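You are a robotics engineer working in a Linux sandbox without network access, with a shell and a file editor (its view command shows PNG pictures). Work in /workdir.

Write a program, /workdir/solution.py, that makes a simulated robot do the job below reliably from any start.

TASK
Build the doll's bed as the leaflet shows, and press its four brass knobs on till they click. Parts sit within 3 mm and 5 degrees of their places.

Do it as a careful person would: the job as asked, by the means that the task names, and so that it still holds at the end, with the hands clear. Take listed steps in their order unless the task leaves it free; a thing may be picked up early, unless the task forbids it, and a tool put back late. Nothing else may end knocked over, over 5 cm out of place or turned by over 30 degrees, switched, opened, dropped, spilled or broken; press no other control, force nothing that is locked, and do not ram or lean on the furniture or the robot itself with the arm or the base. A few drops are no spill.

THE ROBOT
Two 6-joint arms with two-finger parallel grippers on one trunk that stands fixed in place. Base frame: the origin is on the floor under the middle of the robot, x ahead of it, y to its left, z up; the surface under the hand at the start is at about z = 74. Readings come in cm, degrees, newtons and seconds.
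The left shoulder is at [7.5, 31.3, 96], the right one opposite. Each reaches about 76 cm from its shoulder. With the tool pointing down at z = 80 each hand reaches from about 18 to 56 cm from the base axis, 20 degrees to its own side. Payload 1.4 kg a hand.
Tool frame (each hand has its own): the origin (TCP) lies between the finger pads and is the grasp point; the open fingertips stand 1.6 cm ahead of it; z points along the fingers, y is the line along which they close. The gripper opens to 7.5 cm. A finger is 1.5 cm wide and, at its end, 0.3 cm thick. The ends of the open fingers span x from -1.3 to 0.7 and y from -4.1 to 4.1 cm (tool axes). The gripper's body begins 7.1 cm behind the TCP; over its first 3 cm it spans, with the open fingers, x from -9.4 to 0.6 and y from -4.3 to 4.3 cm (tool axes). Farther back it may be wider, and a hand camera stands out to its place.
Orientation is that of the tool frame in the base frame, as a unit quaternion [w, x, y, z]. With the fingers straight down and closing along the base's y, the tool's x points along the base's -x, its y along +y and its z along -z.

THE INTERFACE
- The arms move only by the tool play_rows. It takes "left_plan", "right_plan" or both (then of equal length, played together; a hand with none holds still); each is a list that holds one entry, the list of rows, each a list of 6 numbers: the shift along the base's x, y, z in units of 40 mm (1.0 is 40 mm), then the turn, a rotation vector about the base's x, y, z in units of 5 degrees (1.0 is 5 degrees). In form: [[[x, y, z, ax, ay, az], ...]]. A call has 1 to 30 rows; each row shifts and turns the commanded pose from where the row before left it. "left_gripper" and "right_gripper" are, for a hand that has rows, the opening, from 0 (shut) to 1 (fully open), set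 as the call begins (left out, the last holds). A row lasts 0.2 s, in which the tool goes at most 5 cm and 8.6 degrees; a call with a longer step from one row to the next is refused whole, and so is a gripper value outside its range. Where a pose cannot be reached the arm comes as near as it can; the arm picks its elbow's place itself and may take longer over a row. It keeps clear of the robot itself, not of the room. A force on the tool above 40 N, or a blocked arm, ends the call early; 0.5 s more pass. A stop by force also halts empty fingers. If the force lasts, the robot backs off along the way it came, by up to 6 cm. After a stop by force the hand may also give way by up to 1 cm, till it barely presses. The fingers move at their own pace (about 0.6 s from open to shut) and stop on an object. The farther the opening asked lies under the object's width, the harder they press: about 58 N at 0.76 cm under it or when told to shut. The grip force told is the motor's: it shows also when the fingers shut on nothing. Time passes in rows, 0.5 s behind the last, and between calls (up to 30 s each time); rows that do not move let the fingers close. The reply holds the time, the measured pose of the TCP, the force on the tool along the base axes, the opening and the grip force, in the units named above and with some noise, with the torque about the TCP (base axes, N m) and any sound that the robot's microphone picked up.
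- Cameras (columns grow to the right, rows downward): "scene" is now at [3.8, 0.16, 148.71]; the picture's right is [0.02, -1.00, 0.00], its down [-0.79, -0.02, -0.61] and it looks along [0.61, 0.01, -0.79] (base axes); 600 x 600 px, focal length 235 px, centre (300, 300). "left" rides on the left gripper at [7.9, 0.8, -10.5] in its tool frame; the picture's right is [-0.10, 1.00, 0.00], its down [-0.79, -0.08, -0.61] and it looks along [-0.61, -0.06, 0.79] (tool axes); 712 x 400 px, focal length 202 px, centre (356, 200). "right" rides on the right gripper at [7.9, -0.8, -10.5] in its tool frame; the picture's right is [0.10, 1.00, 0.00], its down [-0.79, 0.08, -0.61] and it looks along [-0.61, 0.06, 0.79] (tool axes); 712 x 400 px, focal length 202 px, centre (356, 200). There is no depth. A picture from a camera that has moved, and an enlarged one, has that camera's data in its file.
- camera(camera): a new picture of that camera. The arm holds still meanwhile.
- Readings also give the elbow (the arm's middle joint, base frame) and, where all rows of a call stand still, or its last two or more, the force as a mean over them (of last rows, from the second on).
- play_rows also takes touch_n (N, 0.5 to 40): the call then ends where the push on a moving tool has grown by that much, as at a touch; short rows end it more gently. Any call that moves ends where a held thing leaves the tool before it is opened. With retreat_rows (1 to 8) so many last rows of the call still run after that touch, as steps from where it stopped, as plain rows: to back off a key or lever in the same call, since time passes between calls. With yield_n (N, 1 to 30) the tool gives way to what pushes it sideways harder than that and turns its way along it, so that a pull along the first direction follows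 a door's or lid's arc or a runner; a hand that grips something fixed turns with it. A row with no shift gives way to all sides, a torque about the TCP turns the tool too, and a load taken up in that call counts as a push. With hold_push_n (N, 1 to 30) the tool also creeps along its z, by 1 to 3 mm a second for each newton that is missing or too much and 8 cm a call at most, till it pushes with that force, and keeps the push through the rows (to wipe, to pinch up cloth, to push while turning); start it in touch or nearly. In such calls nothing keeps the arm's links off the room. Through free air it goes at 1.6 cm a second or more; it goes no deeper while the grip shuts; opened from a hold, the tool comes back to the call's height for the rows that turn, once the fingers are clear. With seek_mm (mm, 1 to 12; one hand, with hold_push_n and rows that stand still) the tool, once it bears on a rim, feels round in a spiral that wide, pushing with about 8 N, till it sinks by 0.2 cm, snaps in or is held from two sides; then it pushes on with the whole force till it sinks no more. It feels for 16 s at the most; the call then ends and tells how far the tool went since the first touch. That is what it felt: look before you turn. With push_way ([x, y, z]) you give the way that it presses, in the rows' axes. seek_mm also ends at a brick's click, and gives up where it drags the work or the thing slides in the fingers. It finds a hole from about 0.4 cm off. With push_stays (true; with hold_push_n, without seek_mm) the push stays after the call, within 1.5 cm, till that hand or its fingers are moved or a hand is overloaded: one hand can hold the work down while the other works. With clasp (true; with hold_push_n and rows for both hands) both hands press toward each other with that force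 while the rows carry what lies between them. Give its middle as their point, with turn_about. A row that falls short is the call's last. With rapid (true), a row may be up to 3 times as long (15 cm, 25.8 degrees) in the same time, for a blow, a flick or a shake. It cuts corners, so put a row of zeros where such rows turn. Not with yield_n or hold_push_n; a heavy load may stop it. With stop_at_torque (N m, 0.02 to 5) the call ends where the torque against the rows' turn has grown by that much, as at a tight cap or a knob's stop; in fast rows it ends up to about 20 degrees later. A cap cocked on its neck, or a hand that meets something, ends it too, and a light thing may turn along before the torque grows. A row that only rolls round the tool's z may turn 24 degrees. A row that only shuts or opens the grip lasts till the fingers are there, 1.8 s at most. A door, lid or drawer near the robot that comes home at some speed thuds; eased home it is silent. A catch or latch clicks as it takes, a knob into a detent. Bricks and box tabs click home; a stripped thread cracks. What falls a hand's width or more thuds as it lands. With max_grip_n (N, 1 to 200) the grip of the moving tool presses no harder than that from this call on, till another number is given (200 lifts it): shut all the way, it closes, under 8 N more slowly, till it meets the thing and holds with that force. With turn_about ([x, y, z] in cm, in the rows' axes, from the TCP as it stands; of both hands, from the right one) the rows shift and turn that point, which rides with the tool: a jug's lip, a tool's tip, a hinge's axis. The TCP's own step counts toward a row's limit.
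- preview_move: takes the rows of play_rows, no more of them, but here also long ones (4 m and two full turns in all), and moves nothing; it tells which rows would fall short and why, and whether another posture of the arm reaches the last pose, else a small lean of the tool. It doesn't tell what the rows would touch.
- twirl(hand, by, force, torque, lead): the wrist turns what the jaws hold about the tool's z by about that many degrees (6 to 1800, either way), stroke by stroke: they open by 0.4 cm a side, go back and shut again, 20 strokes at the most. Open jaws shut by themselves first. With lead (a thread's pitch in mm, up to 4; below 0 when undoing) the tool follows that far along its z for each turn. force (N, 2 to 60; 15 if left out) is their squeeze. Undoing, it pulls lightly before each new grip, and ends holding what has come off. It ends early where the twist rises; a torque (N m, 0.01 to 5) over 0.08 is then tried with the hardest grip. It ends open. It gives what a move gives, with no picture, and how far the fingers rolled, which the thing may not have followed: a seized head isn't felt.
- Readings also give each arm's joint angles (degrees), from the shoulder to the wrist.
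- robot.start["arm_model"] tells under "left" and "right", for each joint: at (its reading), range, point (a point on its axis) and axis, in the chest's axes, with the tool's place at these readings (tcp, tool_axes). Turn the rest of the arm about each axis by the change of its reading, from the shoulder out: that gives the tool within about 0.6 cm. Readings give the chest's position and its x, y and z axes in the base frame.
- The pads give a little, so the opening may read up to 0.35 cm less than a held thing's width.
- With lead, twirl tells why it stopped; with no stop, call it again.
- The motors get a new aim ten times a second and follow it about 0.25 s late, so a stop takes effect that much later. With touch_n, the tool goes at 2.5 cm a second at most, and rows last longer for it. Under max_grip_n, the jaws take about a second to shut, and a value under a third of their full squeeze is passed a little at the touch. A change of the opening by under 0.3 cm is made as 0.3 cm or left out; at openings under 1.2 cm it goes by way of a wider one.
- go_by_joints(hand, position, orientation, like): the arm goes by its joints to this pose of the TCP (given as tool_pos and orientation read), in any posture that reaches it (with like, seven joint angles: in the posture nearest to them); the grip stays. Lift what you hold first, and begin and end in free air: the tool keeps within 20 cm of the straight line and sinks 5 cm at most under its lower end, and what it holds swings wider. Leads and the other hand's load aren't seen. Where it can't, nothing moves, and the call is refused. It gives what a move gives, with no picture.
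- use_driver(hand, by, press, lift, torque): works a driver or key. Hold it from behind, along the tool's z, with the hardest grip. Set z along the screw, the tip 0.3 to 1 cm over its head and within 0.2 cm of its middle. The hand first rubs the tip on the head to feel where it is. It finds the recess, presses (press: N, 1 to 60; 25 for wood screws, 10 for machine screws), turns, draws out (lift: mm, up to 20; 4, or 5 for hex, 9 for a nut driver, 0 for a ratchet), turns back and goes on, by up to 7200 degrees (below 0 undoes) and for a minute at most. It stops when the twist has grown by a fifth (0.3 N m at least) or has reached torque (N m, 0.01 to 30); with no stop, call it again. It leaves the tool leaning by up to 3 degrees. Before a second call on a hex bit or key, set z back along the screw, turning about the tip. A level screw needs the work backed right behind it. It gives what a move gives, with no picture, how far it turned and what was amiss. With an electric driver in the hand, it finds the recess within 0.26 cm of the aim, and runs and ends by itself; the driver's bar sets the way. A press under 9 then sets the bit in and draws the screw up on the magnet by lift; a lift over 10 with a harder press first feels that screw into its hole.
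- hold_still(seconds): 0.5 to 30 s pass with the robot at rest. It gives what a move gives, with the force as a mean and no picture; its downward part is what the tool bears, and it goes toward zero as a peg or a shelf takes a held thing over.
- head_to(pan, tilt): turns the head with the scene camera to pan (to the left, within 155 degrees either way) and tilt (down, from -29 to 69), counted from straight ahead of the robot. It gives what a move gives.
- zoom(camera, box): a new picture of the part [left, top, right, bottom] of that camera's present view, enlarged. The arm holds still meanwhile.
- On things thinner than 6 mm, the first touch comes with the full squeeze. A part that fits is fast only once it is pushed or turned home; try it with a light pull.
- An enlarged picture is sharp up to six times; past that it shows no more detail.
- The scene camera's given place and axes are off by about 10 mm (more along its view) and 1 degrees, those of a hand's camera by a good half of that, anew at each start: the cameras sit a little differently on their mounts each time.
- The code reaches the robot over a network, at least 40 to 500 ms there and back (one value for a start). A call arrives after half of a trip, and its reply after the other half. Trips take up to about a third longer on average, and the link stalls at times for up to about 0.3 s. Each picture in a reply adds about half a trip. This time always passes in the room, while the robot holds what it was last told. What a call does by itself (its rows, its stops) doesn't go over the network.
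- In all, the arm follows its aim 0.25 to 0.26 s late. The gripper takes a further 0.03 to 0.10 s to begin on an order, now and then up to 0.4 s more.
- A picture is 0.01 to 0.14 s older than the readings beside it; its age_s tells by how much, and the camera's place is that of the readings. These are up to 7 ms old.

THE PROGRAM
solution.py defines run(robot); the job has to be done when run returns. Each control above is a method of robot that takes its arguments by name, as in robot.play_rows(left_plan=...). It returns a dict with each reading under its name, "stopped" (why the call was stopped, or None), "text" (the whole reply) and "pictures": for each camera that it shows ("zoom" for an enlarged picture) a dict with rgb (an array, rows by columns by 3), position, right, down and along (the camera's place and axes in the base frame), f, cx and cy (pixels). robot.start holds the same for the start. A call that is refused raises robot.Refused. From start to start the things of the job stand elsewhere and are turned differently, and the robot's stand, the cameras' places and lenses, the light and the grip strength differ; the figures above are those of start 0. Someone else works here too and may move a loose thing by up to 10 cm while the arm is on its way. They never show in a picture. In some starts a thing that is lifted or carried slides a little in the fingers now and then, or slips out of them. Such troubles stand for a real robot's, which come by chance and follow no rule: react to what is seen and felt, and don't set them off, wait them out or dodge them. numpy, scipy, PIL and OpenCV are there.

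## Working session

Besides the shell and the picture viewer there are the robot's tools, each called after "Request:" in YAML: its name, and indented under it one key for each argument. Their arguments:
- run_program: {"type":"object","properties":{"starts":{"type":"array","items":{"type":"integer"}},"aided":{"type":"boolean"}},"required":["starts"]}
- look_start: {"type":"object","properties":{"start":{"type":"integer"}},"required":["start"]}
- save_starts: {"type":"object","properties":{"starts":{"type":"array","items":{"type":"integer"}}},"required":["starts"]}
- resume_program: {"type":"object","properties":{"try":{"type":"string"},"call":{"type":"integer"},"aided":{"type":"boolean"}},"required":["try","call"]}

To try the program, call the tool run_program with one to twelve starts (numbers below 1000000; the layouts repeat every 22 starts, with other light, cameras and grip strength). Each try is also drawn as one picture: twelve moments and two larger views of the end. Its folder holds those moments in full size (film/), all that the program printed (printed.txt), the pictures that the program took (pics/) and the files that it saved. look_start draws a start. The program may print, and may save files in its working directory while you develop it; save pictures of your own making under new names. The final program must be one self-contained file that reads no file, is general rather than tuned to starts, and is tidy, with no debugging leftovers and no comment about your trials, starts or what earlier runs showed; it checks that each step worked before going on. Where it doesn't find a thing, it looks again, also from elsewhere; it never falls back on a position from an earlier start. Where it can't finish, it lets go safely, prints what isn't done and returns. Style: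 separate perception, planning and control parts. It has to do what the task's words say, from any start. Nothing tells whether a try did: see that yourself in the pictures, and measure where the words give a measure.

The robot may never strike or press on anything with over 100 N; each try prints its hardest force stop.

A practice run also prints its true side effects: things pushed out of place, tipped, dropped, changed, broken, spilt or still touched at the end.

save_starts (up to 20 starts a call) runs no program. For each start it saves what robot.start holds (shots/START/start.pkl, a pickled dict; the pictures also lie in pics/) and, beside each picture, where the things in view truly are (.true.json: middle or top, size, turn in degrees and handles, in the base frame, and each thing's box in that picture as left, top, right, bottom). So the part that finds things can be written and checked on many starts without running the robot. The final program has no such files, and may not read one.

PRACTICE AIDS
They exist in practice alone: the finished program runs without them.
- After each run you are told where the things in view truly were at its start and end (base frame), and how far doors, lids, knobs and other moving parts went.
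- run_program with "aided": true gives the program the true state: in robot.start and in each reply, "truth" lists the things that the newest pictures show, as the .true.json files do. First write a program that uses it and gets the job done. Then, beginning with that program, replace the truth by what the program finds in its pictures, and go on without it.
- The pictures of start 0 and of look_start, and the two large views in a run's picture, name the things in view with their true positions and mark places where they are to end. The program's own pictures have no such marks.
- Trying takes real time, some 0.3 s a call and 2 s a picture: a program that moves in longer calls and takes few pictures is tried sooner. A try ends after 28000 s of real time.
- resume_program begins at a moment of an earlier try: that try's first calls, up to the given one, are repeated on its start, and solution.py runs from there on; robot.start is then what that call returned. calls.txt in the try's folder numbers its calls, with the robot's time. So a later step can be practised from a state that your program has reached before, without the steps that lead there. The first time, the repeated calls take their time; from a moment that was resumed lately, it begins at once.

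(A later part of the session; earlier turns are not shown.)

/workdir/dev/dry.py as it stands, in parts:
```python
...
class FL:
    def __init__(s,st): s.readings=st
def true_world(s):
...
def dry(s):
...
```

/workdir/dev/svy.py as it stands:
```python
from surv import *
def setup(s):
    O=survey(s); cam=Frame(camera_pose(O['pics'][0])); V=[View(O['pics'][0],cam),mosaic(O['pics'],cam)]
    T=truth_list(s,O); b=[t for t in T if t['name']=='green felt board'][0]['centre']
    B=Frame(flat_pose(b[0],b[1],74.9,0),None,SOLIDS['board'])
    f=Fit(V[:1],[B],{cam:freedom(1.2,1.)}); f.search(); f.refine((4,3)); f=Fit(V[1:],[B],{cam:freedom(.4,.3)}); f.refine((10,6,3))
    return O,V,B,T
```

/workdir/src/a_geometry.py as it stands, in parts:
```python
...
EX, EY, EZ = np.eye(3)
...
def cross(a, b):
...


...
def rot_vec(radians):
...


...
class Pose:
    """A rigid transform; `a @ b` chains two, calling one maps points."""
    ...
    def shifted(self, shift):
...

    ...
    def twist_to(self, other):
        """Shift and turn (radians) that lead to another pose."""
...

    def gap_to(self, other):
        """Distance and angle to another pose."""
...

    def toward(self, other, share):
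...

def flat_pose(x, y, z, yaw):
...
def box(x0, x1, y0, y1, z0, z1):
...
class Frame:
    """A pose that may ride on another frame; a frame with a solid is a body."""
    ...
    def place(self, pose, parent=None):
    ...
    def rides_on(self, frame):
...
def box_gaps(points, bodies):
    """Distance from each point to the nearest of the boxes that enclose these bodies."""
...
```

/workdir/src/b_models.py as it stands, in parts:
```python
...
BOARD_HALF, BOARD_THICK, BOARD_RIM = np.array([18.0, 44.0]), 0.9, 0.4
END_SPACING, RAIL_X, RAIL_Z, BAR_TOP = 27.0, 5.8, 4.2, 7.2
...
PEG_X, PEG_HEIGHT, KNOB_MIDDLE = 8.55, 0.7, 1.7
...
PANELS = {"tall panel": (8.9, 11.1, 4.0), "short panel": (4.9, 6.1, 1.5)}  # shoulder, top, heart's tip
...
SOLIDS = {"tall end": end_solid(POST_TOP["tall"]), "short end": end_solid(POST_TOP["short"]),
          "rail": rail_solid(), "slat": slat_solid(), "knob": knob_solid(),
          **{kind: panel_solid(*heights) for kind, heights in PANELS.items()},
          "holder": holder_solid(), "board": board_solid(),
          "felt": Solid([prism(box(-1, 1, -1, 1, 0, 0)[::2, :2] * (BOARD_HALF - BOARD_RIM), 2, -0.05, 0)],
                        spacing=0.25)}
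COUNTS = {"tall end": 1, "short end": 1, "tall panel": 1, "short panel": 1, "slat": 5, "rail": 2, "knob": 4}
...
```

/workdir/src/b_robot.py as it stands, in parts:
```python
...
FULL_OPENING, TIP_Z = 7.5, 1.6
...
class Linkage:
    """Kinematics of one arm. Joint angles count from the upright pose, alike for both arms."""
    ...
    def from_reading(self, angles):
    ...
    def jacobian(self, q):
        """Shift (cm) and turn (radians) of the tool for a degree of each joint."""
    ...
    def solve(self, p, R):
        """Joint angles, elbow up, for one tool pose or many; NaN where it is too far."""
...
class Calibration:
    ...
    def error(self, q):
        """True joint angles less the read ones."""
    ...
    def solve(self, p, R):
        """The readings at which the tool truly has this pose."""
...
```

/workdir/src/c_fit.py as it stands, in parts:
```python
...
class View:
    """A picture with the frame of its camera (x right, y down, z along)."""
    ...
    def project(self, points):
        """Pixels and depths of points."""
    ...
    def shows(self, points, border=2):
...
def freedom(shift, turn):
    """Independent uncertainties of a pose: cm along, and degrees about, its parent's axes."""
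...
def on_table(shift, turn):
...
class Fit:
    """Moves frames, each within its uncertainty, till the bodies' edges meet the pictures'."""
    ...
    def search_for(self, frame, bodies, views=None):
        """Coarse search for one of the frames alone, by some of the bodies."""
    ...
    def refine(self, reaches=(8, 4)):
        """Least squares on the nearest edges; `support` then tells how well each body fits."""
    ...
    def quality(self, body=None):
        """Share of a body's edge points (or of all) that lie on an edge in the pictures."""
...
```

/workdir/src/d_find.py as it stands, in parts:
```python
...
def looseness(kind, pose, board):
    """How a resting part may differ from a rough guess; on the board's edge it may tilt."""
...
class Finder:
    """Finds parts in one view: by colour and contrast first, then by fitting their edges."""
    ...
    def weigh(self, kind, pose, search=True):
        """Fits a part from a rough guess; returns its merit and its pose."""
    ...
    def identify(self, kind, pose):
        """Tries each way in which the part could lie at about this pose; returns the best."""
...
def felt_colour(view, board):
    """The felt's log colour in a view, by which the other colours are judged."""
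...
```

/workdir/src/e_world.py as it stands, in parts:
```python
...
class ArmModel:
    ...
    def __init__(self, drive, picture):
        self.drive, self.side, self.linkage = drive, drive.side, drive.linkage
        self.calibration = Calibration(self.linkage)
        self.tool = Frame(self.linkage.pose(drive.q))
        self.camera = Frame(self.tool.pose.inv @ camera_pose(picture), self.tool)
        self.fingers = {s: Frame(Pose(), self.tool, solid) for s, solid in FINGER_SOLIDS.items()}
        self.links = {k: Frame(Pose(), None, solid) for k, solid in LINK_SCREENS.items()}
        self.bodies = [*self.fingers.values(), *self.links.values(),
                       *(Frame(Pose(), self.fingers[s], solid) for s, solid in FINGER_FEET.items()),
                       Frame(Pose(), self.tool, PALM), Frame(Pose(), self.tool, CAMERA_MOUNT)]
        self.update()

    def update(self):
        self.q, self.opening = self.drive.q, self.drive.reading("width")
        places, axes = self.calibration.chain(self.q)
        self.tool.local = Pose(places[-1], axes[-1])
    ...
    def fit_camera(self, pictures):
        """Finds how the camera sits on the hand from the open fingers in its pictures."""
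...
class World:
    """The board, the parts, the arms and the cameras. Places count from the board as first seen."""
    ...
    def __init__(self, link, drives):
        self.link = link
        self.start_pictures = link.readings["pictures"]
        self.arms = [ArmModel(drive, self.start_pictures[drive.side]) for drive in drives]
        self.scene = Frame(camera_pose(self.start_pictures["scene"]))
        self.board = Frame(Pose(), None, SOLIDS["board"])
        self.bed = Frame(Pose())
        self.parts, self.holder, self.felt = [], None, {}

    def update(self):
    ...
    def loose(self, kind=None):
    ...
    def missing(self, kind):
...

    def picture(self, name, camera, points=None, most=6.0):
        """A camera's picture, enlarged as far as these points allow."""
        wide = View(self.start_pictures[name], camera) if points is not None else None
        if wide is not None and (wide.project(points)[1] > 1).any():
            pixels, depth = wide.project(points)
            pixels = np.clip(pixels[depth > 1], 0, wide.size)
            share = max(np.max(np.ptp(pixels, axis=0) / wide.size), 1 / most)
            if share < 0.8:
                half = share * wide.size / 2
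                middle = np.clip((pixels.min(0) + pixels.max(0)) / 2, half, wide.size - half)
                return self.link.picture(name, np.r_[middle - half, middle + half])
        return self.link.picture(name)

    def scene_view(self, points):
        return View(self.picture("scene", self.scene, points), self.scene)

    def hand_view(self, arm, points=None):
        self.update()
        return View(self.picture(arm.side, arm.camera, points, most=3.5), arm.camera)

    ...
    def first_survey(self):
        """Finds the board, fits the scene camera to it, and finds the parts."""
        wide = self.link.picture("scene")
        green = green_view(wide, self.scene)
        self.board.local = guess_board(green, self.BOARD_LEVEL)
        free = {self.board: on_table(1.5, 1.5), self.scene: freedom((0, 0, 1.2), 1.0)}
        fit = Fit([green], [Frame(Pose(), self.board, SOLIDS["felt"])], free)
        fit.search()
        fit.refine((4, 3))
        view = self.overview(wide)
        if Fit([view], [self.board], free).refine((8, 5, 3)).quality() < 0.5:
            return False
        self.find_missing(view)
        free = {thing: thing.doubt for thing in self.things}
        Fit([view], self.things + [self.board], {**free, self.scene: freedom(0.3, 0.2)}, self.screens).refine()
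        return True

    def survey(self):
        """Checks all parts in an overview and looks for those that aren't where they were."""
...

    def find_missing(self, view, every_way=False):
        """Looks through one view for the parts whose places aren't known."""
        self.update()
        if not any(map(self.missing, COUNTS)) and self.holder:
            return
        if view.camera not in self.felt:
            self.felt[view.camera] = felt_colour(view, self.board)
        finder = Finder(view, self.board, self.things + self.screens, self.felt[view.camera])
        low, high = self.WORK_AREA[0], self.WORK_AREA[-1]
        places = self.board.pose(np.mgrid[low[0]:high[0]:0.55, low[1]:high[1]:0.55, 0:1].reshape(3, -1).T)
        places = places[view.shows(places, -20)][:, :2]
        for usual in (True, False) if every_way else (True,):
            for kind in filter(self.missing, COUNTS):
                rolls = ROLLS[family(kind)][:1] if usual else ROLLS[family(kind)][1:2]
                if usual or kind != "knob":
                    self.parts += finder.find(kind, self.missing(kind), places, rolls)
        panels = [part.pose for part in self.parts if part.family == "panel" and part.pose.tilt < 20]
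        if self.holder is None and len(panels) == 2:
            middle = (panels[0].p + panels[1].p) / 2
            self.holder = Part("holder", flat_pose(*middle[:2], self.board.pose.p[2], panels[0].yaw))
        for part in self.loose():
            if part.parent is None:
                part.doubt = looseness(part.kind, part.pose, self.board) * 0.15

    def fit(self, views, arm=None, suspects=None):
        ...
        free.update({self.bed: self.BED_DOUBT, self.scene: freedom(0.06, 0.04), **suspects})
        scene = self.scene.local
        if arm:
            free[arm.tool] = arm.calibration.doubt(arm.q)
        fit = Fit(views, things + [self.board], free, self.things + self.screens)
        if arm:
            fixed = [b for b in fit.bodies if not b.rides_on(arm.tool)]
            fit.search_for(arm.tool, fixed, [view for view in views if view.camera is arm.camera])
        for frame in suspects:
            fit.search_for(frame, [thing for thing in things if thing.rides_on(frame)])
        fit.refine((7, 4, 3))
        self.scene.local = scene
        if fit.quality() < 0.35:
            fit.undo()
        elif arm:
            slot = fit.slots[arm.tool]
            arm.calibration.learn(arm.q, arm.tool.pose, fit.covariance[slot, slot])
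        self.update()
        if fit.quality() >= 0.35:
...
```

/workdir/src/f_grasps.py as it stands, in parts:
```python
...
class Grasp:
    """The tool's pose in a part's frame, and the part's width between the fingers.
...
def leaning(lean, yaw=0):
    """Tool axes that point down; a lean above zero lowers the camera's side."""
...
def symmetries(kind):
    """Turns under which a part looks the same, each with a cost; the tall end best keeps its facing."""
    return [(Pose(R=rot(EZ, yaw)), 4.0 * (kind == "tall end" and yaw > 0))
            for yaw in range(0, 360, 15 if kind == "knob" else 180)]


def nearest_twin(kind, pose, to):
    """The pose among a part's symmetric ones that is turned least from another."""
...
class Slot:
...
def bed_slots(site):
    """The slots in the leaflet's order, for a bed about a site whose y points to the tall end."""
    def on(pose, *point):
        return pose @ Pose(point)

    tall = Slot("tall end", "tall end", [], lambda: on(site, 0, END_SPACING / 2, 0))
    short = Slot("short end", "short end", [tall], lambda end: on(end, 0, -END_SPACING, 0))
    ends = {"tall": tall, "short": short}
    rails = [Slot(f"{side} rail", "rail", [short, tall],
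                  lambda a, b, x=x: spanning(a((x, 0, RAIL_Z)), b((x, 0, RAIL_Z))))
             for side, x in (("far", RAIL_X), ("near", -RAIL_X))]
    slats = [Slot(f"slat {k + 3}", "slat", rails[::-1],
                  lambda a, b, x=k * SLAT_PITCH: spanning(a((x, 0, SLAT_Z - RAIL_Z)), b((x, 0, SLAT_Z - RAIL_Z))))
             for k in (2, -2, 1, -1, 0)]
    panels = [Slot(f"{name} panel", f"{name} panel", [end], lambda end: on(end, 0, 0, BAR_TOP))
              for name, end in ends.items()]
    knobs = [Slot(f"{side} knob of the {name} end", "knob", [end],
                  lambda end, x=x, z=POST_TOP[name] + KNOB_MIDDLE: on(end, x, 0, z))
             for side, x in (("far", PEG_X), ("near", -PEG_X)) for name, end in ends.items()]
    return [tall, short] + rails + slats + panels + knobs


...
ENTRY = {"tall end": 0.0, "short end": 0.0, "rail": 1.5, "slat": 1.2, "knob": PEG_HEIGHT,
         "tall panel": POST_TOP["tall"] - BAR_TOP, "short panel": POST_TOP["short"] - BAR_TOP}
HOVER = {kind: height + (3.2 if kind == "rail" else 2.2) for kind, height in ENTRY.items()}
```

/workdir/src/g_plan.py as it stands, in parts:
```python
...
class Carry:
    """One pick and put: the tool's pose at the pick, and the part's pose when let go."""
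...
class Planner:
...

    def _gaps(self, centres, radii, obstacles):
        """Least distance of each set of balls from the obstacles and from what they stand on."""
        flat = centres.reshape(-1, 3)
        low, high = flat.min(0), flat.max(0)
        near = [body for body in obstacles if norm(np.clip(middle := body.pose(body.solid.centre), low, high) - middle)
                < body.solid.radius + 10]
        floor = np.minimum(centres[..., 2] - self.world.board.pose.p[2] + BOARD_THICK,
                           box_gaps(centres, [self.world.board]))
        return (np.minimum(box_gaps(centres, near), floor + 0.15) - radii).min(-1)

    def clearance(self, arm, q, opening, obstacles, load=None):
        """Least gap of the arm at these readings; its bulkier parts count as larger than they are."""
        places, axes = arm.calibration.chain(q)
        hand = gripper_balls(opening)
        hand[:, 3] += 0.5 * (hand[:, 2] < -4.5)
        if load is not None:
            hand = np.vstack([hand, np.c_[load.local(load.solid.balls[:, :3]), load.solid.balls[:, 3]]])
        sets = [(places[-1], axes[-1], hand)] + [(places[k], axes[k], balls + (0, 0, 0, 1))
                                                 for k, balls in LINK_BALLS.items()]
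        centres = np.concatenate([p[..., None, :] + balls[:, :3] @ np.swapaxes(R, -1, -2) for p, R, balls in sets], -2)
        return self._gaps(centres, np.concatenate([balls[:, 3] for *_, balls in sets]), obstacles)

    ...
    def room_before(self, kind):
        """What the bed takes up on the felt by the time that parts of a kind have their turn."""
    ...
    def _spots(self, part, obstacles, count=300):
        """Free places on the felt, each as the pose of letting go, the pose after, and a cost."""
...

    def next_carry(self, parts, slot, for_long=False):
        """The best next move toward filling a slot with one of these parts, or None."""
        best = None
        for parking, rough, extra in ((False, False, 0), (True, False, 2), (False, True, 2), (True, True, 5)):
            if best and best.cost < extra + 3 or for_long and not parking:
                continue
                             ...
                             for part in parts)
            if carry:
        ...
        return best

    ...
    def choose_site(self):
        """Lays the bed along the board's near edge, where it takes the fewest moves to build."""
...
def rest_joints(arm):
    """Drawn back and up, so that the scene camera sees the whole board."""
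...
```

View /workdir/runs/002_start0/pics/001_zoom.png

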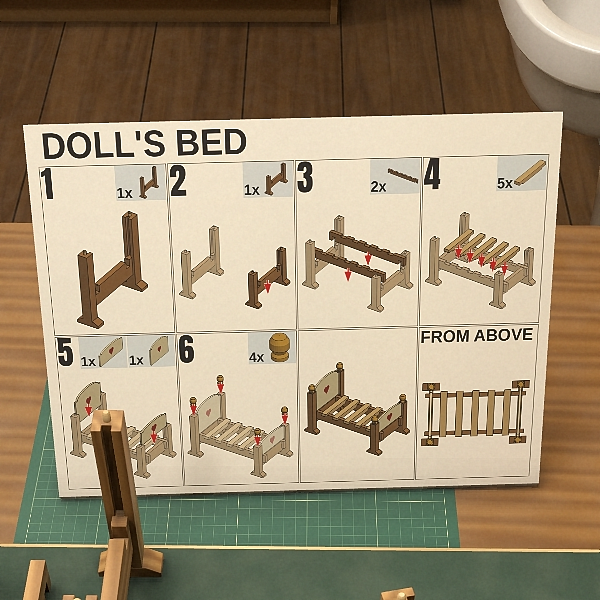

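View /workdir/runs/006_start0/film.png

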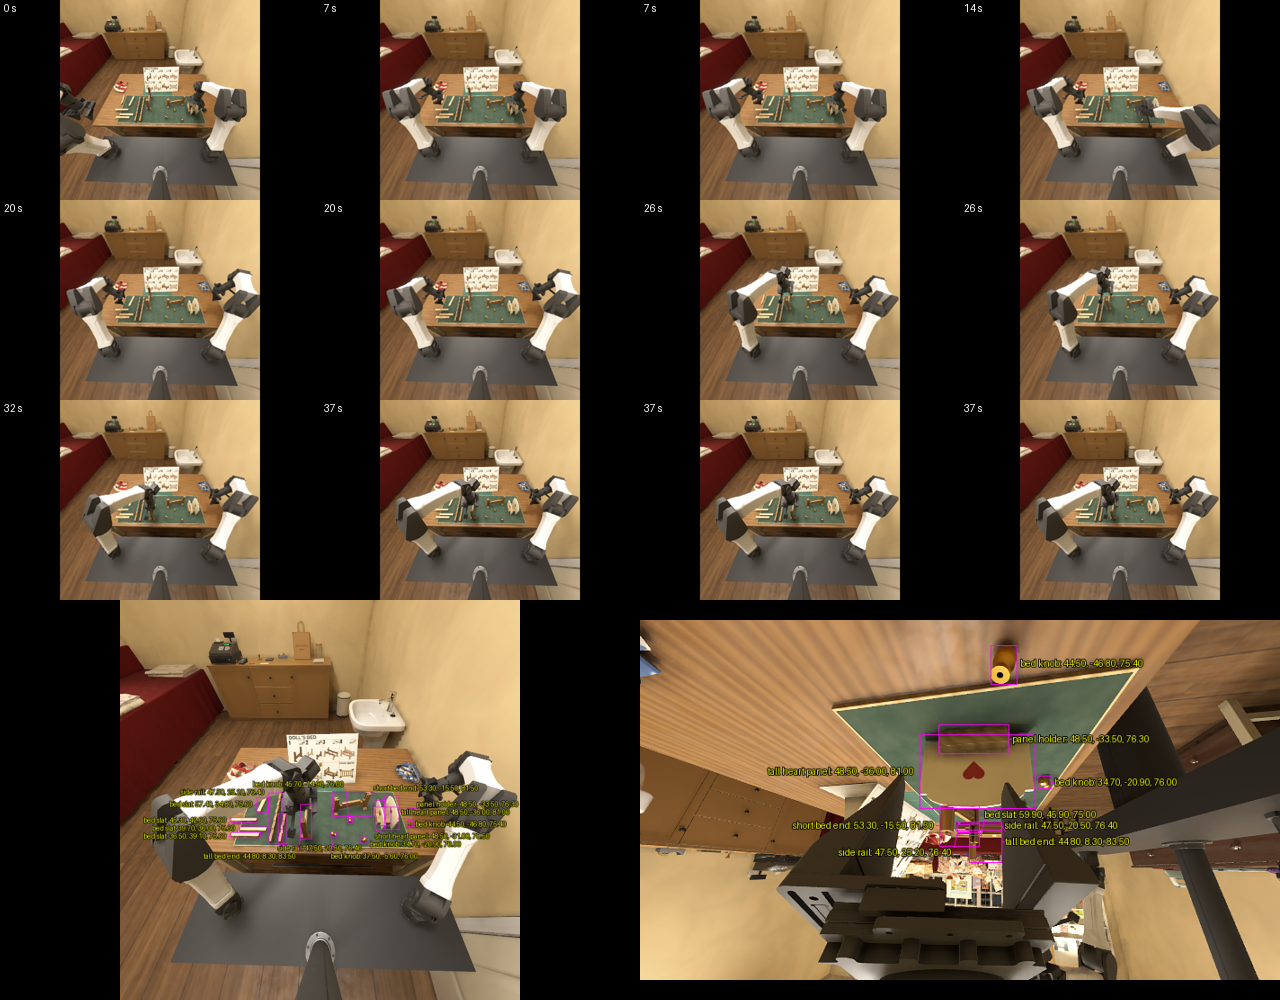

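```bash
cd /workdir; mkdir -p bak; cp -r src bak/src_1120
cat > src/h_drive.py <<'E'


# ======================================================================================
# Control: driving the soft joints
# ======================================================================================

class Link:
    """The connection to the robot; keeps the newest readings."""

    def __init__(self, robot):
        self.robot, self.readings = robot, dict(robot.start)

    def call(self, name, **arguments):
        reply = getattr(self.robot, name)(**arguments)
        self.readings = {**self.readings, **reply}
        return reply

    def picture(self, camera, box=None):
        if box is None:
            return self.call("camera", camera=camera)["pictures"][camera]
        return self.call("zoom", camera=camera, box=[int(v) for v in box])["pictures"]["zoom"]


def eased(rows):
    """Shares of a way, one for each row, that begin and end slowly."""
    return (1 - np.cos(np.linspace(0, np.pi, max(1, int(np.ceil(rows))) + 1)[1:])) / 2


class Drive:
    """Moves one arm along joint paths.

    A joint moves only when its aim leads it by more than its friction, so the aim runs ahead by
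    that much and is put back on the joint at the end, which keeps it from creeping on. The leads
    are corrected by what each move falls short.
    """

    FRICTION = np.array([0.5, 1.6, 1.08, 1.35, 1.15, 0.92])
    DROOP = np.array([0, -0.2, -0.15, 0, 0, 0])
    SCATTER = np.array([0.1, 0.15, 0.24, 0.2, 0.13, 0.11])
    STIFFNESS = np.array([80, 80, 80, 10, 10, 10])  # N m per radian
    ROW_SHIFT, ROW_TURN = 4.6, 8.0

    def __init__(self, link, side):
        self.link, self.side = link, side
        self.linkage = Linkage(link.readings["arm_model"][side], link.readings["chest position"])
        self.aim = self.q
        self.lead = {1: self.DROOP + self.FRICTION, -1: self.DROOP - self.FRICTION}

    def reading(self, name):
        return self.link.readings[f"{self.side}_{name}"]

    @property
    def centre(self):
        return (self.lead[1] + self.lead[-1]) / 2

    @property
    def q(self):
        """Joint angles, sharpened by the finer reading of the tool's pose."""
        q = self.linkage.from_reading(self.reading("joint angles"))
        w, x, y, z = self.reading("orientation")
        read = Pose(self.reading("tool_pos"), Rotation.from_quat([x, y, z, w]).as_matrix())
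        noise = np.r_[np.full(3, 0.012), np.full(3, 0.0009), np.full(6, 0.04)]
        rows = np.vstack([self.linkage.jacobian(q), np.eye(6)]) / noise[:, None]
        miss = np.r_[self.linkage.pose(q).twist_to(read), np.zeros(6)] / noise
        return q + np.linalg.lstsq(rows, miss, rcond=None)[0]

    def anchor(self, q):
        """Sets the aim outright, in free air."""
        pose = self.linkage.pose(q)
        x, y, z, w = Rotation.from_matrix(pose.R).as_quat().tolist()
        self.link.call("go_by_joints", hand=self.side, position=pose.p.tolist(), orientation=[w, x, y, z])
        self.aim = np.array(q, float)

    def _rows_needed(self, a, b):
        shift, turn = self.linkage.pose(a).gap_to(self.linkage.pose(b))
        return max(shift / self.ROW_SHIFT, turn / self.ROW_TURN, np.abs(b - a).max() / 12)

    def play(self, aims, opening=None):
        """Plays joint aims as rows; returns the reply."""
        chain, options = [self.aim], {}
        for aim in np.clip(aims, self.linkage.low + 0.3, self.linkage.high - 0.3):
            count = max(1, int(np.ceil(self._rows_needed(chain[-1], aim))))
            chain.extend(np.linspace(chain[-1], aim, count + 1)[1:])
        poses = [self.linkage.pose(aim) for aim in chain]
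        twists = np.array([a.twist_to(b) for a, b in zip(poses, poses[1:])])
        rows = np.c_[twists[:, :3] / 4, np.degrees(twists[:, 3:]) / 5]
        if opening is not None:
            options[f"{self.side}_gripper"] = float(np.clip(opening / FULL_OPENING, 0, 1))
        for begin in range(0, len(rows), 30):
            part = rows[begin:begin + 30]
            reply = self.link.call("play_rows", **{f"{self.side}_plan": [part.tolist()]}, **options)
            self.aim = chain[begin + len(part)]
            if reply["stopped"]:
                break
        return reply

    def grip(self, opening):
        return self.play([self.aim], opening)

    def follow(self, path, opening=None, wait=0):
        """Goes through joint angles, one set for each row, after `wait` rows at rest."""
        turning = self.q
        aims, ways = [turning + self.centre] * wait, np.zeros(6)
        for q in path:
            moving = np.abs(q - turning) > 0.03
            ways, turning = np.where(moving, np.sign(q - turning), ways), np.where(moving, q, turning)
            aims.append(q + np.select([ways > 0, ways < 0], [self.lead[1], self.lead[-1]], self.centre))
        reply = self.play(aims + aims[-1:] + [path[-1] + self.centre], opening)
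        if not reply["stopped"]:
            self._adapt(ways, path[-1] - self.q)
        return reply

    def _adapt(self, ways, short):
        for way, lead in self.lead.items():
            gain = np.select([ways == way, ways == -way], [0.45, 0.15], 0)
            usual = self.DROOP + way * self.FRICTION
            self.lead[way] = np.clip(lead + gain * np.clip(short, -0.6, 0.6), usual - 1, usual + 1)

    def travel(self, waypoints, opening=None, wait=0):
        """Goes straight, by the joints, from waypoint to waypoint."""
        legs = zip([self.q] + waypoints, waypoints)
        path = [a + share * (b - a) for a, b in legs for share in eased(self._rows_needed(a, b) / 0.62)]
        return self.follow(path, opening, wait)

    def bearing_down(self, q, newtons):
        """How far the aims have to lead for the tool to push straight down with a force."""
        torque = np.degrees(self.linkage.jacobian(q)[2]) / 100 * -newtons
        return np.degrees(torque / self.STIFFNESS)
E
cat > src/i_hand.py <<'E'


# ======================================================================================
# Control: what a hand does with a part
# ======================================================================================

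class Setback(Exception):
    """A step didn't work; the job goes on from what it then finds."""


def key_points(*rows):
    """Rows of a point and its tolerances along the same axes; a point off the middle has a twin."""
    rows = np.array([(*point, *tolerance) for point, tolerance in rows], float)
    return np.vstack([rows, (rows * (-1, -1, 1, 1, 1, 1))[rows[:, :2].any(1)]])


FINGER_KEYS = key_points(((0, 1.5, 0.8), (0.2, 0.16, 0.18)), ((0, 0, -8), (0.6, 0.4, 9)))
JOINT_KEYS = {"tall end": key_points(((RAIL_X, 0, 0), (0.3, 0.08, 0.12)), ((0, 0, 7), (9, 0.2, 9))),
              "short end": key_points(((RAIL_X, 0, 0), (0.12, 0.035, 0.12)), ((0, 0, 7), (9, 0.15, 9))),
              "rail": key_points(((END_SPACING / 2, 0, 0), (0.04, 0.1, 0.13)), ((0, 0, 3), (9, 0.15, 9))),
              "slat": key_points(((5.1, 0, 0), (0.1, 0.09, 0.14)), ((0, 0, 3), (9, 0.17, 9))),
              "knob": key_points(((0, 0, -KNOB_MIDDLE), (0.05, 0.05, 0.1)), ((0, 0, 3), (0.25, 0.25, 9))),
              **{kind: key_points(((7.8, 0, 0), (0.1, 0.04, 0.13)), ((0, 0, 10), (9, 0.3, 9))) for kind in PANELS}}
JOINT_SETS = np.array(list(itertools.product((False, True), repeat=6))[1:])


def best_nudge(rows, miss):
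    """The step of the fewest and steadiest joints that takes away a miss (in tolerances)."""
    def trial(used):
        own, step = rows[:, used], np.zeros(6)
        step[used] = np.linalg.solve(own.T @ own + 0.15 * np.eye(used.sum()), own.T @ miss)
        left = miss - rows @ step
        scatter = np.sum((own * Drive.SCATTER[used]) ** 2)
        return left @ left + scatter + 0.15 * step @ step + 100 * max(0, np.abs(left).max() - 0.7), step

    return min(map(trial, JOINT_SETS), key=first)[1]


class Hand:
    GATE, BITE = 0.28, 0.3
    IN_GRIP = freedom((0.35, 0.06, 0.35), (0.8, 4, 0.8))
    BALL_IN_GRIP = freedom((0.25, 0.06, 0.25), 6)

    def __init__(self, world, planner, arm):
        self.world, self.planner, self.arm, self.drive = world, planner, arm, arm.drive
        self.load, self.grasp = None, None

    # ---- moving -----------------------------------------------------------------------

    def _checked(self, reply):
        """Takes in what a move did, and notices a lost part or a stop."""
        self.world.update()
        lost = self.load is not None and self.arm.opening < self.grasp.width - 0.45
        if lost:
            self.world.parts.remove(self.load)
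            self.load = None
        if reply["stopped"]:
            self.drive.anchor(self.arm.q - (0, 2, 0, 0, 0, 0))
            self.world.update()
        if lost or reply["stopped"]:
            raise Setback("the part left the fingers" if lost else f"the arm stopped: {reply['stopped']}")
        return reply

    def _joints_for(self, pose):
        q = self.arm.calibration.solve(pose.p, pose.R)
        if self.arm.linkage.room(q) < 0.5:
            raise Setback("a pose is out of reach")
        return q

    def travel(self, goal, opening=None):
        """Goes round everything to these joint angles."""
        route = self.planner.route(self.arm, goal, max(opening or 0, self.arm.opening), self.load)
        if route is None:
            raise Setback("no way is clear")
        self._checked(self.drive.travel(route, opening))

    def glide(self, *poses, speed=1.1, opening=None, wait=0):
        """Takes the tool along straight lines through these poses, by `speed` cm a row."""
        path = []
        for a, b in zip((self.arm.tool.pose, *poses), poses):
            shift, turn = a.gap_to(b)
            path += [self._joints_for(a.toward(b, share)) for share in eased(max(shift, turn / 4) / speed)]
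        self._checked(self.drive.follow(path, opening, wait))

    def rise(self, height, **options):
        self.glide(self.arm.tool.pose.shifted(EZ * height), **options)

    def rest(self):
        if np.abs(self.arm.q - rest_joints(self.arm)).max() > 5:
            self.travel(rest_joints(self.arm))

    def _motion(self, points):
        """How points that ride on the tool move for a degree of each joint."""
        J = self.arm.linkage.jacobian(self.arm.q + self.arm.calibration.error(self.arm.q))
        return J[:3].T + cross(J[3:].T[None], (points - self.arm.tool.pose.p)[:, None])

    def _miss(self, body, goal, keys, above=0.0):
        """How far key points are off, in tolerances, and how the joints change that.

        A body that is to wait `above` its goal has to be where the shoulder alone would take it there.
        """
        points = body.pose(keys[:, :3])
        motion, miss = self._motion(points), goal(keys[:, :3]) - points
        if above:
            slant = motion[:, 1] / motion[:, 1, 2:] - EZ
            miss = miss - slant * miss[:, 2:] + EZ * above
            motion = motion - slant[:, None] * motion[..., 2:]
        rows = np.swapaxes(motion @ goal.R / keys[:, None, 3:], 1, 2).reshape(-1, 6)
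        return rows, (miss @ goal.R / keys[:, 3:]).ravel()

    def steer(self, body, goal, keys, above=0.0, slack=1.0, tries=8):
        """Nudges the joints till a body is at its goal; returns how many nudges that took."""
        for count in range(tries):
            rows, miss = self._miss(body, goal, keys, above)
            if np.abs(miss).max() <= slack * (1 + 0.04 * count):
                return count
            self._checked(self.drive.follow([self.arm.q + best_nudge(rows / slack, miss / slack)]))
        return tries

    def _dip(self, body, level):
        """Lowers a body's origin to a level by the shoulder alone, the steadiest way down."""
        for _ in range(3):
            way = level - body.pose.p[2]
            if way > -0.09:
                break
            step = way / self._motion(body.pose.p[None])[0, 1, 2]
            self._checked(self.drive.follow([self.arm.q + (0, step * share, 0, 0, 0, 0) for share in (0.5, 1)]))

    def _roomiest(self, poses, width, obstacles):
        """The opening that leaves the fingers most room about a part of this width, and that room."""
        q = np.array([self.arm.calibration.solve(pose.p, pose.R) for pose in poses])
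        openings = width + np.array([0.9, 1.2, 1.6, 2.1, 2.8])
        gaps = [min(np.nan_to_num(self.planner.clearance(self.arm, q, opening, obstacles, floor=False)).min(),
                    (opening - width) / 2) for opening in openings]
        return openings[np.argmax(gaps)], max(gaps)

    # ---- taking -----------------------------------------------------------------------

    def _approach(self, part, pick, span, lift):
        """Comes down till the open fingers stand about a part."""
        poses = [pick.shifted(EZ * lift * share) for share in (0, 0.3, 0.6)]
        opening, room = self._roomiest(poses, span, self.planner.obstacles(part))
        if room < 0.1:
            raise Setback(f"the fingers have no room about the {part.kind}")
        if room < 0.7:
            above = pick.shifted(EZ * min(lift, 3.2))
            self.glide(above, opening=opening)
            self.steer(self.arm.tool, above, FINGER_KEYS, slack=1.3, tries=3)
            self.glide(pick, speed=0.8)
        else:
            self.glide(pick.shifted(EZ * (lift - 0.8)), pick, opening=opening)
        self.steer(self.arm.tool, pick, FINGER_KEYS, tries=4)

    def _close_on(self, part, grasp, pick):
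        self._checked(self.drive.grip(0))
        if not -0.4 < self.arm.opening - grasp.width < 0.35 and not (grasp.rough and self.arm.opening > 1):
            self.drive.grip(grasp.span + 1.2)
            self.world.update()
            self.rise(self.planner.LIFT)
            raise Setback(f"the fingers didn't get the {part.kind}")
        off = self.arm.tool.pose.twist_to(pick).reshape(2, 3) @ self.arm.tool.pose.R
        part.parent, part.local = self.arm.tool, Pose(off[0] * (1, 0, 1), rot_vec(off[1] * EY)) @ grasp.local.inv
        part.doubt = self.BALL_IN_GRIP if part.kind == "knob" else self.IN_GRIP
        self.load, self.grasp = part, Grasp(grasp.local, min(grasp.width, self.arm.opening + 0.05), 0)

    def take(self, carry):
        part, grasp, lift = carry.part, carry.grasp, self.planner.LIFT
        expected = part.pose
        self.travel(self._joints_for(carry.pick.shifted(EZ * lift)), grasp.span + 2)
        if not self.world.inspect(part, self.arm):
            raise Setback(f"the {part.kind} isn't where it was")
        found = nearest_twin(part.kind, part.pose, expected)
        shift, turn = expected.gap_to(found)
        if shift > 2 or turn > 15:
            raise Setback(f"the {part.kind} lies otherwise than thought")
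        pick = found @ expected.inv @ carry.pick
        self._approach(part, pick, grasp.span, lift)
        self._close_on(part, grasp, pick)
        self.rise(lift)

    # ---- putting ----------------------------------------------------------------------

    def _tool_for(self, pose, height=0.0):
        return pose.shifted(EZ * height) @ self.load.local.inv

    def let_go(self, settled, height):
        """Opens the fingers and draws them up; the part is expected to come to rest at a pose."""
        part, tool = self.load, self.arm.tool.pose
        poses = [tool.shifted(EZ * height * share) for share in (0, 0.3, 0.6)]
        opening, _ = self._roomiest(poses, self.grasp.width, self.planner.obstacles(part))
        self.load = None
        part.place(settled)
        part.doubt = looseness(part.kind, settled, self.world.board) * 0.4
        self._checked(self.drive.grip(opening))
        self.rise(height)

    def set_down(self, carry):
        part, lift = self.load, self.planner.LIFT
        self.travel(self._joints_for(self._tool_for(carry.release, lift)))
        self.world.look(self.arm, {part: part.doubt})
        goal = self._tool_for(nearest_twin(part.kind, carry.release, part.pose), 0.2)
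        self.glide(goal.shifted(EZ * (lift - 1)), goal)
        self.steer(self.arm.tool, goal, FINGER_KEYS * (1, 1, 1, 2, 3, 1), tries=3)
        self.let_go(carry.settled, lift)

    def _study(self, slot):
        """Looks closely at the held part and its joint; returns the part's place there."""
        part = self.load
        entry = slot.pose.shifted(EZ * ENTRY[part.kind])
        focus = [pose(key[:3] + box(-2, 2, -2, 2, -2, 2)) for pose in (entry, part.pose)
                 for key in JOINT_KEYS[part.kind] if key[5] < 1]
        beside = [slot.supports[0].part.pose(box(-9, 9, -2, 2, 0, 8))] if part.kind == "short end" else []
        self.world.look(self.arm, {part: part.doubt, self.world.bed: on_table(0.2, 0.6)},
                        np.vstack(focus), np.vstack(focus + beside))
        return nearest_twin(part.kind, slot.pose, part.pose)

    def _line_up(self, slot):
        """Brings the held part to the gate just over its joint, till a look finds it there."""
        part, keys, entry = self.load, JOINT_KEYS[self.load.kind], EZ * ENTRY[self.load.kind]
        seat = self._study(slot)
        if part.pose.p[2] > (seat.p + entry)[2] + 1.2:
            self.glide(self._tool_for(seat.shifted(entry), 0.6))
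            seat = self._study(slot)
        for _ in range(4):
            if part.family == "end":
                nudges = self.steer(part, seat.shifted(EZ * 0.17), keys)
            else:
                nudges = self.steer(part, seat.shifted(entry), keys, self.GATE)
            if nudges:
                seat = self._study(slot)
            goal, above = (seat.shifted(EZ * 0.17), 0) if part.family == "end" else (seat.shifted(entry), self.GATE)
            if np.abs(self._miss(part, goal, keys, above)[1]).max() < 1.4:
                break
        return seat

    def _enter(self, slot, seat):
        """Lowers the part a little way into its joint; returns whether it went in."""
        part, entry = self.load, ENTRY[self.load.kind]
        self._dip(part, seat.p[2] + entry - self.BITE)
        seat = self._study(slot)
        keys = JOINT_KEYS[part.kind]
        keys = keys[keys[:, 5] < 1, :3]
        off = (part.pose(keys) - seat(keys)) @ seat.R
        return off[:, 2].max() < entry - 0.08 and np.abs(off[:, :2]).max() < 0.3

    def seat(self, carry, slot):
        """Puts the held part in its slot."""
        part = self.load
        self.travel(self._joints_for(self._tool_for(carry.release, HOVER[part.kind])))
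        for _ in range(3):
            seat = self._line_up(slot)
            if part.family == "end" or self._enter(slot, seat):
                break
            self.rise(1.5)
        else:
            raise Setback(f"the {slot.name} doesn't go in")
        seat = nearest_twin(part.kind, slot.pose, part.pose)
        if part.family == "panel":
            for share in (0.65, 0.3, 0):
                goal = seat.shifted(EZ * (0.5 + share * (ENTRY[part.kind] - 0.5)))
                self.glide(self._tool_for(goal), speed=0.6)
        self.let_go(seat, self.planner.LIFT - 1.5 * (part.kind == "knob"))

    def press(self, carry):
        """Takes a knob that stands on its peg from above and presses it home; returns whether it clicked."""
        knob, lift = carry.part, self.planner.PRESS_LIFT
        expected = knob.pose
        self.travel(self._joints_for(carry.pick.shifted(EZ * lift)), carry.grasp.width + 2.4)
        self.world.look(self.arm, {self.world.bed: on_table(0.2, 0.6)}, knob.pose(box(-3, 3, -3, 3, -4, 2)))
        pick = carry.pick.shifted(knob.pose.p - expected.p)
        self._approach(knob, pick, carry.grasp.width, lift)
        self.steer(self.arm.tool, pick, FINGER_KEYS, slack=0.6, tries=4)
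        self._checked(self.drive.grip(0))
        clicked = abs(self.arm.opening - carry.grasp.width) < 0.4 and self._bear_down()
        self._checked(self.drive.grip(carry.grasp.width + 2))
        self.rise(lift + 1)
        return clicked

    def _bear_down(self):
        q, clicked = self.arm.q, False
        for newtons in (8, 13, 18, 23, 28, 33, 38):
            reply = self.drive.play([q + self.drive.centre + self.drive.bearing_down(q, newtons)] * 3)
            clicked = "click" in reply["text"]
            if clicked or reply["stopped"]:
                break
        self._checked(self.drive.play(np.linspace(self.drive.aim, self.drive.q + self.drive.centre, 4)[1:]))
        return clicked
E
cat > src/j_job.py <<'E'


# ======================================================================================
# The job
# ======================================================================================

class Job:
    ATTEMPTS = 10

    def __init__(self, robot):
        link = Link(robot)
        self.world = World(link, [Drive(link, side) for side in ("left", "right")])
        self.planner = Planner(self.world)
        self.hands = {arm: Hand(self.world, self.planner, arm) for arm in self.world.arms}

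    def hand(self, arm):
        """One arm's hand, with the other arm out of its way."""
        for other, hand in self.hands.items():
            if other is not arm:
                hand.rest()
        return self.hands[arm]

    def prepare(self):
        """Finds the board and the parts, and how the arms and their cameras truly stand."""
        world = self.world
        for arm in world.arms:
            arm.drive.anchor(arm.q - (0, 8, 0, 0, 0, 0))
            arm.drive.travel([rest_joints(arm)], FULL_OPENING)
        if not world.first_survey():
            raise Setback("the board isn't in sight")
        for arm in world.arms:
            side = np.sign(arm.linkage.base[1])
            for k, (x, y, z, yaw) in enumerate(((40, side * 10, 102, -side * 30),
                                                (42, np.clip(world.board.pose.p[1], -8, 8) + side * 28, 97, 0))):
                self.hand(arm).travel(arm.calibration.solve(np.array([x, y, z]), leaning(10, yaw)))
                picture = world.link.picture(arm.side)
                if k == 0:
                    arm.fit_camera([world.start_pictures[arm.side], picture])
                view = View(picture, arm.camera)
                world.fit([view], arm)
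                world.find_missing(view)
        self.planner.choose_site()
        world.bed.local = self.planner.slots[0].pose.toward(self.planner.slots[1].pose, 0.5)

    def search(self, kind):
        """Looks for a missing part from the head, then with each hand from above."""
        world = self.world
        for hand in self.hands.values():
            hand.rest()
        world.survey()
        for arm, y, x in itertools.product(world.arms, (30, 8, 52), (40, 28)):
            if not world.missing(kind):
                return
            q = arm.calibration.solve(np.array([x, y * np.sign(arm.linkage.base[1]), 101]), leaning(5))
            if arm.linkage.room(q) > 3:
                self.hand(arm).travel(q)
                view = world.hand_view(arm)
                world.fit([view], arm)
                world.find_missing(view, every_way=True)

    def move(self, carry, slot):
        hand = self.hand(carry.arm)
        hand.take(carry)
        if carry.settled is not None:
            hand.set_down(carry)
            return
        hand.seat(carry, slot)
        if not self.world.confirm(carry.part, slot, carry.arm):
            raise Setback(f"the {slot.name} isn't in its place")

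    def recover(self):
        """Leaves no part in a hand."""
        for arm, hand in self.hands.items():
            if hand.load is not None:
                hand.set_down(self.planner.put_aside(hand.load, arm))

    def attempt(self, step, *arguments):
        """Repeats a step till it is done, for some attempts; returns whether it is."""
        for _ in range(self.ATTEMPTS):
            try:
                self.recover()
                if step(*arguments):
                    return True
            except Setback as setback:
                print(f"Setback: {setback}.")
        return False

    def make_room(self):
        """Moves one loose part out of the bed's way; returns whether none is left to move."""
        for part in filter(self.planner.in_the_way, self.world.loose()):
            slot = [slot for slot in self.planner.slots if slot.kind == part.kind][-1]
            carry = self.planner.next_carry([part], slot, for_long=True)
            if carry:
                self.move(carry, slot)
                return False
        return True

    def fill(self, slot):
        """Makes one move toward filling a slot; returns whether it is filled."""
        carry = self.planner.next_carry(self.world.loose(slot.kind), slot)
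        if carry is None:
            self.search(slot.kind)
            raise Setback(f"no {slot.kind} was within reach")
        self.move(carry, slot)
        return slot.part is not None

    def press(self, slot):
        carry = self.planner.press(slot.part)
        if carry is None:
            raise Setback(f"the {slot.name} can't be reached from above")
        return self.hand(carry.arm).press(carry)

    def build(self):
        """Builds the bed in the leaflet's order; returns what is left undone."""
        self.prepare()
        self.attempt(self.make_room)
        for k, slot in enumerate(self.planner.slots):
            if not (self.attempt(self.fill, slot) and (slot.kind != "knob" or self.attempt(self.press, slot))):
                return [later.name for later in self.planner.slots[k:]]
        return []


def run(robot):
    job = Job(robot)
    undone = job.build()
    job.hand(None)
    print("Not done: " + ", ".join(undone) + "." if undone else "The bed is built.")
E
python - <<'E'
import re
p='/workdir/src/e_world.py'; s=open(p).read()
s=s.replace('''        wide = View(self.start_pictures[name], camera) if points is not None else None
        if wide is not None and (wide.project(points)[1] > 1).any():
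            pixels, depth = wide.project(points)
            pixels = np.clip(pixels[depth > 1], 0, wide.size)
''','''        wide = self.wide[name]
        if points is not None and wide.shows(points, -60).any():
            pixels = np.clip(wide.project(points[wide.shows(points, -60)])[0], 0, wide.size)
''').replace('def picture(self, name, camera, points=None, most=6.0):','def picture(self, name, points=None, most=6.0):')
s=s.replace('self.picture("scene", self.scene, ','self.picture("scene", ').replace('self.picture(arm.side, arm.camera, points','self.picture(arm.side, points')
s=s.replace('''        self.board = Frame(Pose(), None, SOLIDS["board"])
''','''        cameras = {"scene": self.scene, **{arm.side: arm.camera for arm in self.arms}}
        self.wide = {name: View(self.start_pictures[name], camera) for name, camera in cameras.items()}
        self.board = Frame(Pose(), None, SOLIDS["board"])
''')
s=s.replace('''        if view.camera not in self.felt:
            self.felt[view.camera] = felt_colour(view, self.board)
        finder = Finder(view, self.board, self.things + self.screens, self.felt[view.camera])
''','''        finder = self._finder(view)
''')
s=s.replace('''        self.find_missing(view)
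        free = {thing''','''        self.find_missing(view)
        for end in self.loose("tall end"):
            end.local = nearest_twin(end.kind, end.pose, self.board.pose)
        free = {thing''')
s=s.replace('''    def find_missing(self''','''    def _finder(self, view):
        if view.camera not in self.felt:
            self.felt[view.camera] = felt_colour(view, self.board)
        return Finder(view, self.board, self.things + self.screens, self.felt[view.camera])

    def find_missing(self''')
s=s.replace('''        self.update()
        if not any(map(self.missing, COUNTS)) and self.holder:
            return
        finder = self._finder(view)
''','''        self.update()
        finder = self._finder(view)
        if not any(map(self.missing, COUNTS)) and self.holder:
            return
''')
s=s.replace('''        for frame in suspects:
            fit.search_for(frame, [thing for thing in things if thing.rides_on(frame)])
''','''        for frame in suspects:
            fit.search_for(frame, [thing for thing in things if thing.rides_on(frame)])
''')
s+='''
    def look(self, arm, suspects=None, near=None, afar=None):
        """Fits the model to a hand's picture, and to enlargements about points from the hand and the head."""
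        views = [self.hand_view(arm)]
        if near is not None:
            close = self.hand_view(arm, near)
            views += [close] * (close.f > 1.2 * views[0].f) + [self.scene_view(near if afar is None else afar)]
        return self.fit(views, arm, suspects)

    def inspect(self, part, arm):
        """Looks from a hand how a loose part lies; returns whether it is still there."""
        about = part.pose(box(*np.c_[part.solid.low - 2.5, part.solid.high + 2.5].ravel()))
        views = [self.hand_view(arm)]
        self.parts.remove(part)
        self.fit(views, arm)
        views += [self.hand_view(arm, about)] if part.kind == "knob" else []
        finder = self._finder(views[-1])
        merit, pose = max(finder.weigh(part.kind, part.pose), finder.identify(part.kind, part.pose), key=first)
        if merit < 0.5:
            self.find_missing(views[0])
            return False
        part.local, leeway = pose, looseness(part.kind, pose, self.board)
        views += [self.scene_view(about)] if leeway[2].any() else []
        Fit(views, [part], {part: leeway}, self.things + self.screens, 5).refine((7, 4, 3))
        part.doubt = leeway * 0.15
        self.parts.append(part)
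        return True

    def confirm(self, part, slot, arm):
        """Looks whether a part that was let go sits in its slot; if so, it joins the bed."""
        about = part.pose(box(*np.c_[part.solid.low - 2, part.solid.high + 2].ravel()))
        tilt = 6 if part.kind == "knob" else np.degrees(0.7 / part.solid.radius)
        part.place(part.pose, self.bed)
        leeway = on_table(0.3, 2) if part.family == "end" else freedom((0.15, 0.15, 0.5), (tilt, tilt, tilt / 3))
        fit = self.look(arm, {part: leeway, self.bed: on_table(0.2, 0.6)}, about)
        seat = nearest_twin(part.kind, slot.pose, part.pose)
        corners = box(*np.c_[part.solid.low, part.solid.high].ravel())
        off = np.abs((part.pose(corners) - seat(corners)) @ seat.R).max(0)
        if fit.quality(part) < 0.4 or np.any(off > SEATED[part.kind]):
            part.place(part.pose)
            if fit.quality(part) < 0.4:
                self.parts.remove(part)
            return False
        part.place(flat_pose(*part.pose.p[:2], seat.p[2], part.pose.yaw) if part.kind != "knob" else seat, self.bed)
        if part.family == "end":
            part.place(nearest_twin(part.kind, part.pose, slot.pose), self.bed)
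        elif part.kind == "rail":
            part.place(nearest_twin(part.kind, part.pose, slot.pose), self.bed)
        part.built, part.doubt, slot.part = True, on_table(0.05, 0.25), part
        if part.kind == "knob":
            part.doubt = freedom((0.04, 0.04, 0.2), 0)
        return True
'''
open(p,'w').write(s)
p='/workdir/src/f_grasps.py'; s=open(p).read()
s+='''
# How far the corners of a part that counts as seated may be off, along its axes.
SEATED = {"tall end": (1.0, 1.0, 0.3), "short end": (0.28, 0.13, 0.3), "rail": (0.3, 0.35, 0.4),
          "slat": (0.3, 0.3, 0.4), "knob": (0.45, 0.45, 0.75), **dict.fromkeys(PANELS, (0.4, 0.45, 0.4))}
'''
open(p,'w').write(s)
p='/workdir/src/g_plan.py'; s=open(p).read()
s=s.replace('def _gaps(self, centres, radii, obstacles):','def _gaps(self, centres, radii, obstacles, floor):')
s=s.replace('''        floor = np.minimum(centres[..., 2] - self.world.board.pose.p[2] + BOARD_THICK,
                           box_gaps(centres, [self.world.board]))
        return (np.minimum(box_gaps(centres, near), floor + 0.15) - radii).min(-1)
''','''        gaps = box_gaps(centres, near)
        if floor:
            table = centres[..., 2] - self.world.board.pose.p[2] + BOARD_THICK
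            gaps = np.minimum(gaps, np.minimum(table, box_gaps(centres, [self.world.board])) + 0.15)
        return (gaps - radii).min(-1)
''')
s=s.replace('def clearance(self, arm, q, opening, obstacles, load=None):','def clearance(self, arm, q, opening, obstacles, load=None, floor=True):')
s=s.replace('for *_, balls in sets]), obstacles)','for *_, balls in sets]), obstacles, floor)')
s=s.replace('''    def next_carry(self''','''    def put_aside(self, part, arm):
        """A carry that takes a held part to a free place on the felt."""
        grasp, obstacles = Grasp(part.local.inv, arm.opening, 0), self.obstacles(part)
        spots = self._spots(part, obstacles + self.room_before(part.kind))
        cost, turn = self.options(arm, part.kind, [grasp], [spot[0] for spot in spots], self.LIFT, obstacles)
        k = np.argmin(cost[:, 0] + [spot[2] for spot in spots])
        carry = Carry(part, arm, grasp, None, spots[k][0] @ symmetries(part.kind)[turn[k, 0]][0], cost[k, 0])
        carry.settled = spots[k][1]
        return carry

    def next_carry(self''')
open(p,'w').write(s)
E
sed -i 's/s.readings=st$/s.readings=dict(st)/' dev/dry.py; python dev/dry.py 1 2
```

```text
1 b[54. -5.] n15 y-6 4s ckR4 ckR6 eL2 eR1 _L5 rR2!R2 rL3 sL1 _L7 sR2 sL1 sL2 sL9~ pR2 pR1 _R5 kR2/5 kR1/1 kR2/0 kR2/0 = 20 10s
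2 b[54. -5.] n15 y-7 4s ckR4 ckR3 ckR5 ckR6 eL2 eR2 _L5 rR1!R2 rL3!R2 sL1 _L5 sR3 sL1 sL2 sL3 pR2 pR0 kR2/5 kR3/1 kR1/0 kR1/0 = 21 10s
```

```bash
cd /workdir; cat > /tmp/r.py <<'E'
import sys; sys.path.insert(0,'/workdir/dev')
import dry; from dry import *
old=Planner.route
def route(self,arm,goal,opening,load=None):
    r=old(self,arm,goal,opening,load)
    if r is None:
        others=[b for o in self.world.arms if o is not arm for b in o.bodies]; ob=self.obstacles(load)+others
        print('fail',arm.side,arm.q,goal,self.clearance(arm,np.array([arm.q,goal]),opening,ob,load))
        for q in (arm.q,goal):
            t=arm.calibration.pose(q)
            for rise in (4,9,15,22):
                n=arm.calibration.solve(t.p+EZ*rise,t.R); print('  ',rise,n,arm.linkage.room(n),self.clearance(arm,n[None],opening,ob,load) if np.isfinite(n).all() else None)
            for a in (12,24,36):
                n=q-(0,a,0,0,0,0); print('  t',a,self.clearance(arm,n[None],opening,ob,load))
        qs=np.linspace(goal,goal-(0,24,0,0,0,0),13); print(self.clearance(arm,qs,opening,ob,load))
        qs=np.linspace(arm.q,arm.q-(0,24,0,0,0,0),13); print(self.clearance(arm,qs,opening,ob,load))
    return r
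Planner.route=route
dry.dry(int(sys.argv[1]))
E
python /tmp/r.py 2
```

```text
Traceback (most recent call last):
  File "/tmp/r.py", line 19, in <module>
    dry.dry(int(sys.argv[1]))
    ^^^^^^^
AttributeError: 'function' object has no attribute 'dry'
```

```bash
cd /workdir; sed -i 's/^dry.dry/dry/' /tmp/r.py; python /tmp/r.py 2
```

```text
fail right [34.35 41.17 83.63 42.26  7.65 30.09] [ 20.77  54.49  50.32  69.76 -14.   -68.57] [5.04 0.59]
   4 [34.35 38.38 78.85 49.82  7.65 30.09] 38.17908061525377 [5.45]
   9 [34.35 36.59 70.31 60.16  7.65 30.09] 27.84341936511069 [8.09]
   15 [34.35 37.83 54.58 74.65  7.65 30.09] 13.353927884009437 [8.64]
   22 [nan nan nan nan nan nan] -99.0 None
  t 12 [7.56]
  t 24 [9.62]
  t 36 [11.93]
   4 [ 20.77  55.68  39.    79.9  -14.   -68.57] 8.100580492072353 [0.59]
   9 [nan nan nan nan nan nan] -99.0 None
   15 [nan nan nan nan nan nan] -99.0 None
   22 [nan nan nan nan nan nan] -99.0 None
  t 12 [3.76]
  t 24 [9.79]
  t 36 [11.17]
[ 0.59  0.26  0.01 -0.18  0.53  2.03  3.76  5.6   7.48  8.86  9.19  9.5   9.79]
[5.04 5.01 5.14 5.57 6.25 7.13 7.56 7.92 8.18 8.3  8.55 9.   9.62]
fail left [-16.62  52.03  67.32  31.7   -8.22 -14.5 ] [-48.47  56.62  49.07  50.94  19.36  37.48] [2.11 0.59]
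   4 [-16.62  49.73  62.24  39.08  -8.22 -14.5 ] 40.24404103066311 [2.53]
   9 [-16.62  48.95  52.25  49.84  -8.22 -14.5 ] 30.25276254773368 [5.81]
   15 [-16.62  55.39  26.32  69.34  -8.22 -14.5 ] 4.31810115491324 [5.43]
   22 [nan nan nan nan nan nan] -99.0 None
  t 12 [6.31]
  t 24 [7.69]
  t 36 [11.38]
   4 [-48.47  57.54  38.22  60.87  19.36  37.48] 16.217355474158808 [0.59]
   9 [nan nan nan nan nan nan] -99.0 None
   15 [nan nan nan nan nan nan] -99.0 None
   22 [nan nan nan nan nan nan] -99.0 None
  t 12 [2.17]
  t 24 [6.74]
  t 36 [7.99]
[0.59 0.81 1.02 1.19 1.33 1.5  2.17 3.18 4.25 5.35 6.5  6.6  6.74]
[2.11 2.07 2.32 3.15 4.34 5.76 6.31 6.37 6.36 6.41 6.66 7.09 7.69]
2 b[54. -5.] n15 y-7 3s ckR4 ckR3 ckR5 ckR6 eL2 eR2 _L5 rR1!R2 rL3!R2 sL1 _L5 sR3 sL1 sL2 sL3 pR2 pR0 kR2/5 kR3/1 kR1/0 kR1/0 = 21 9s
```

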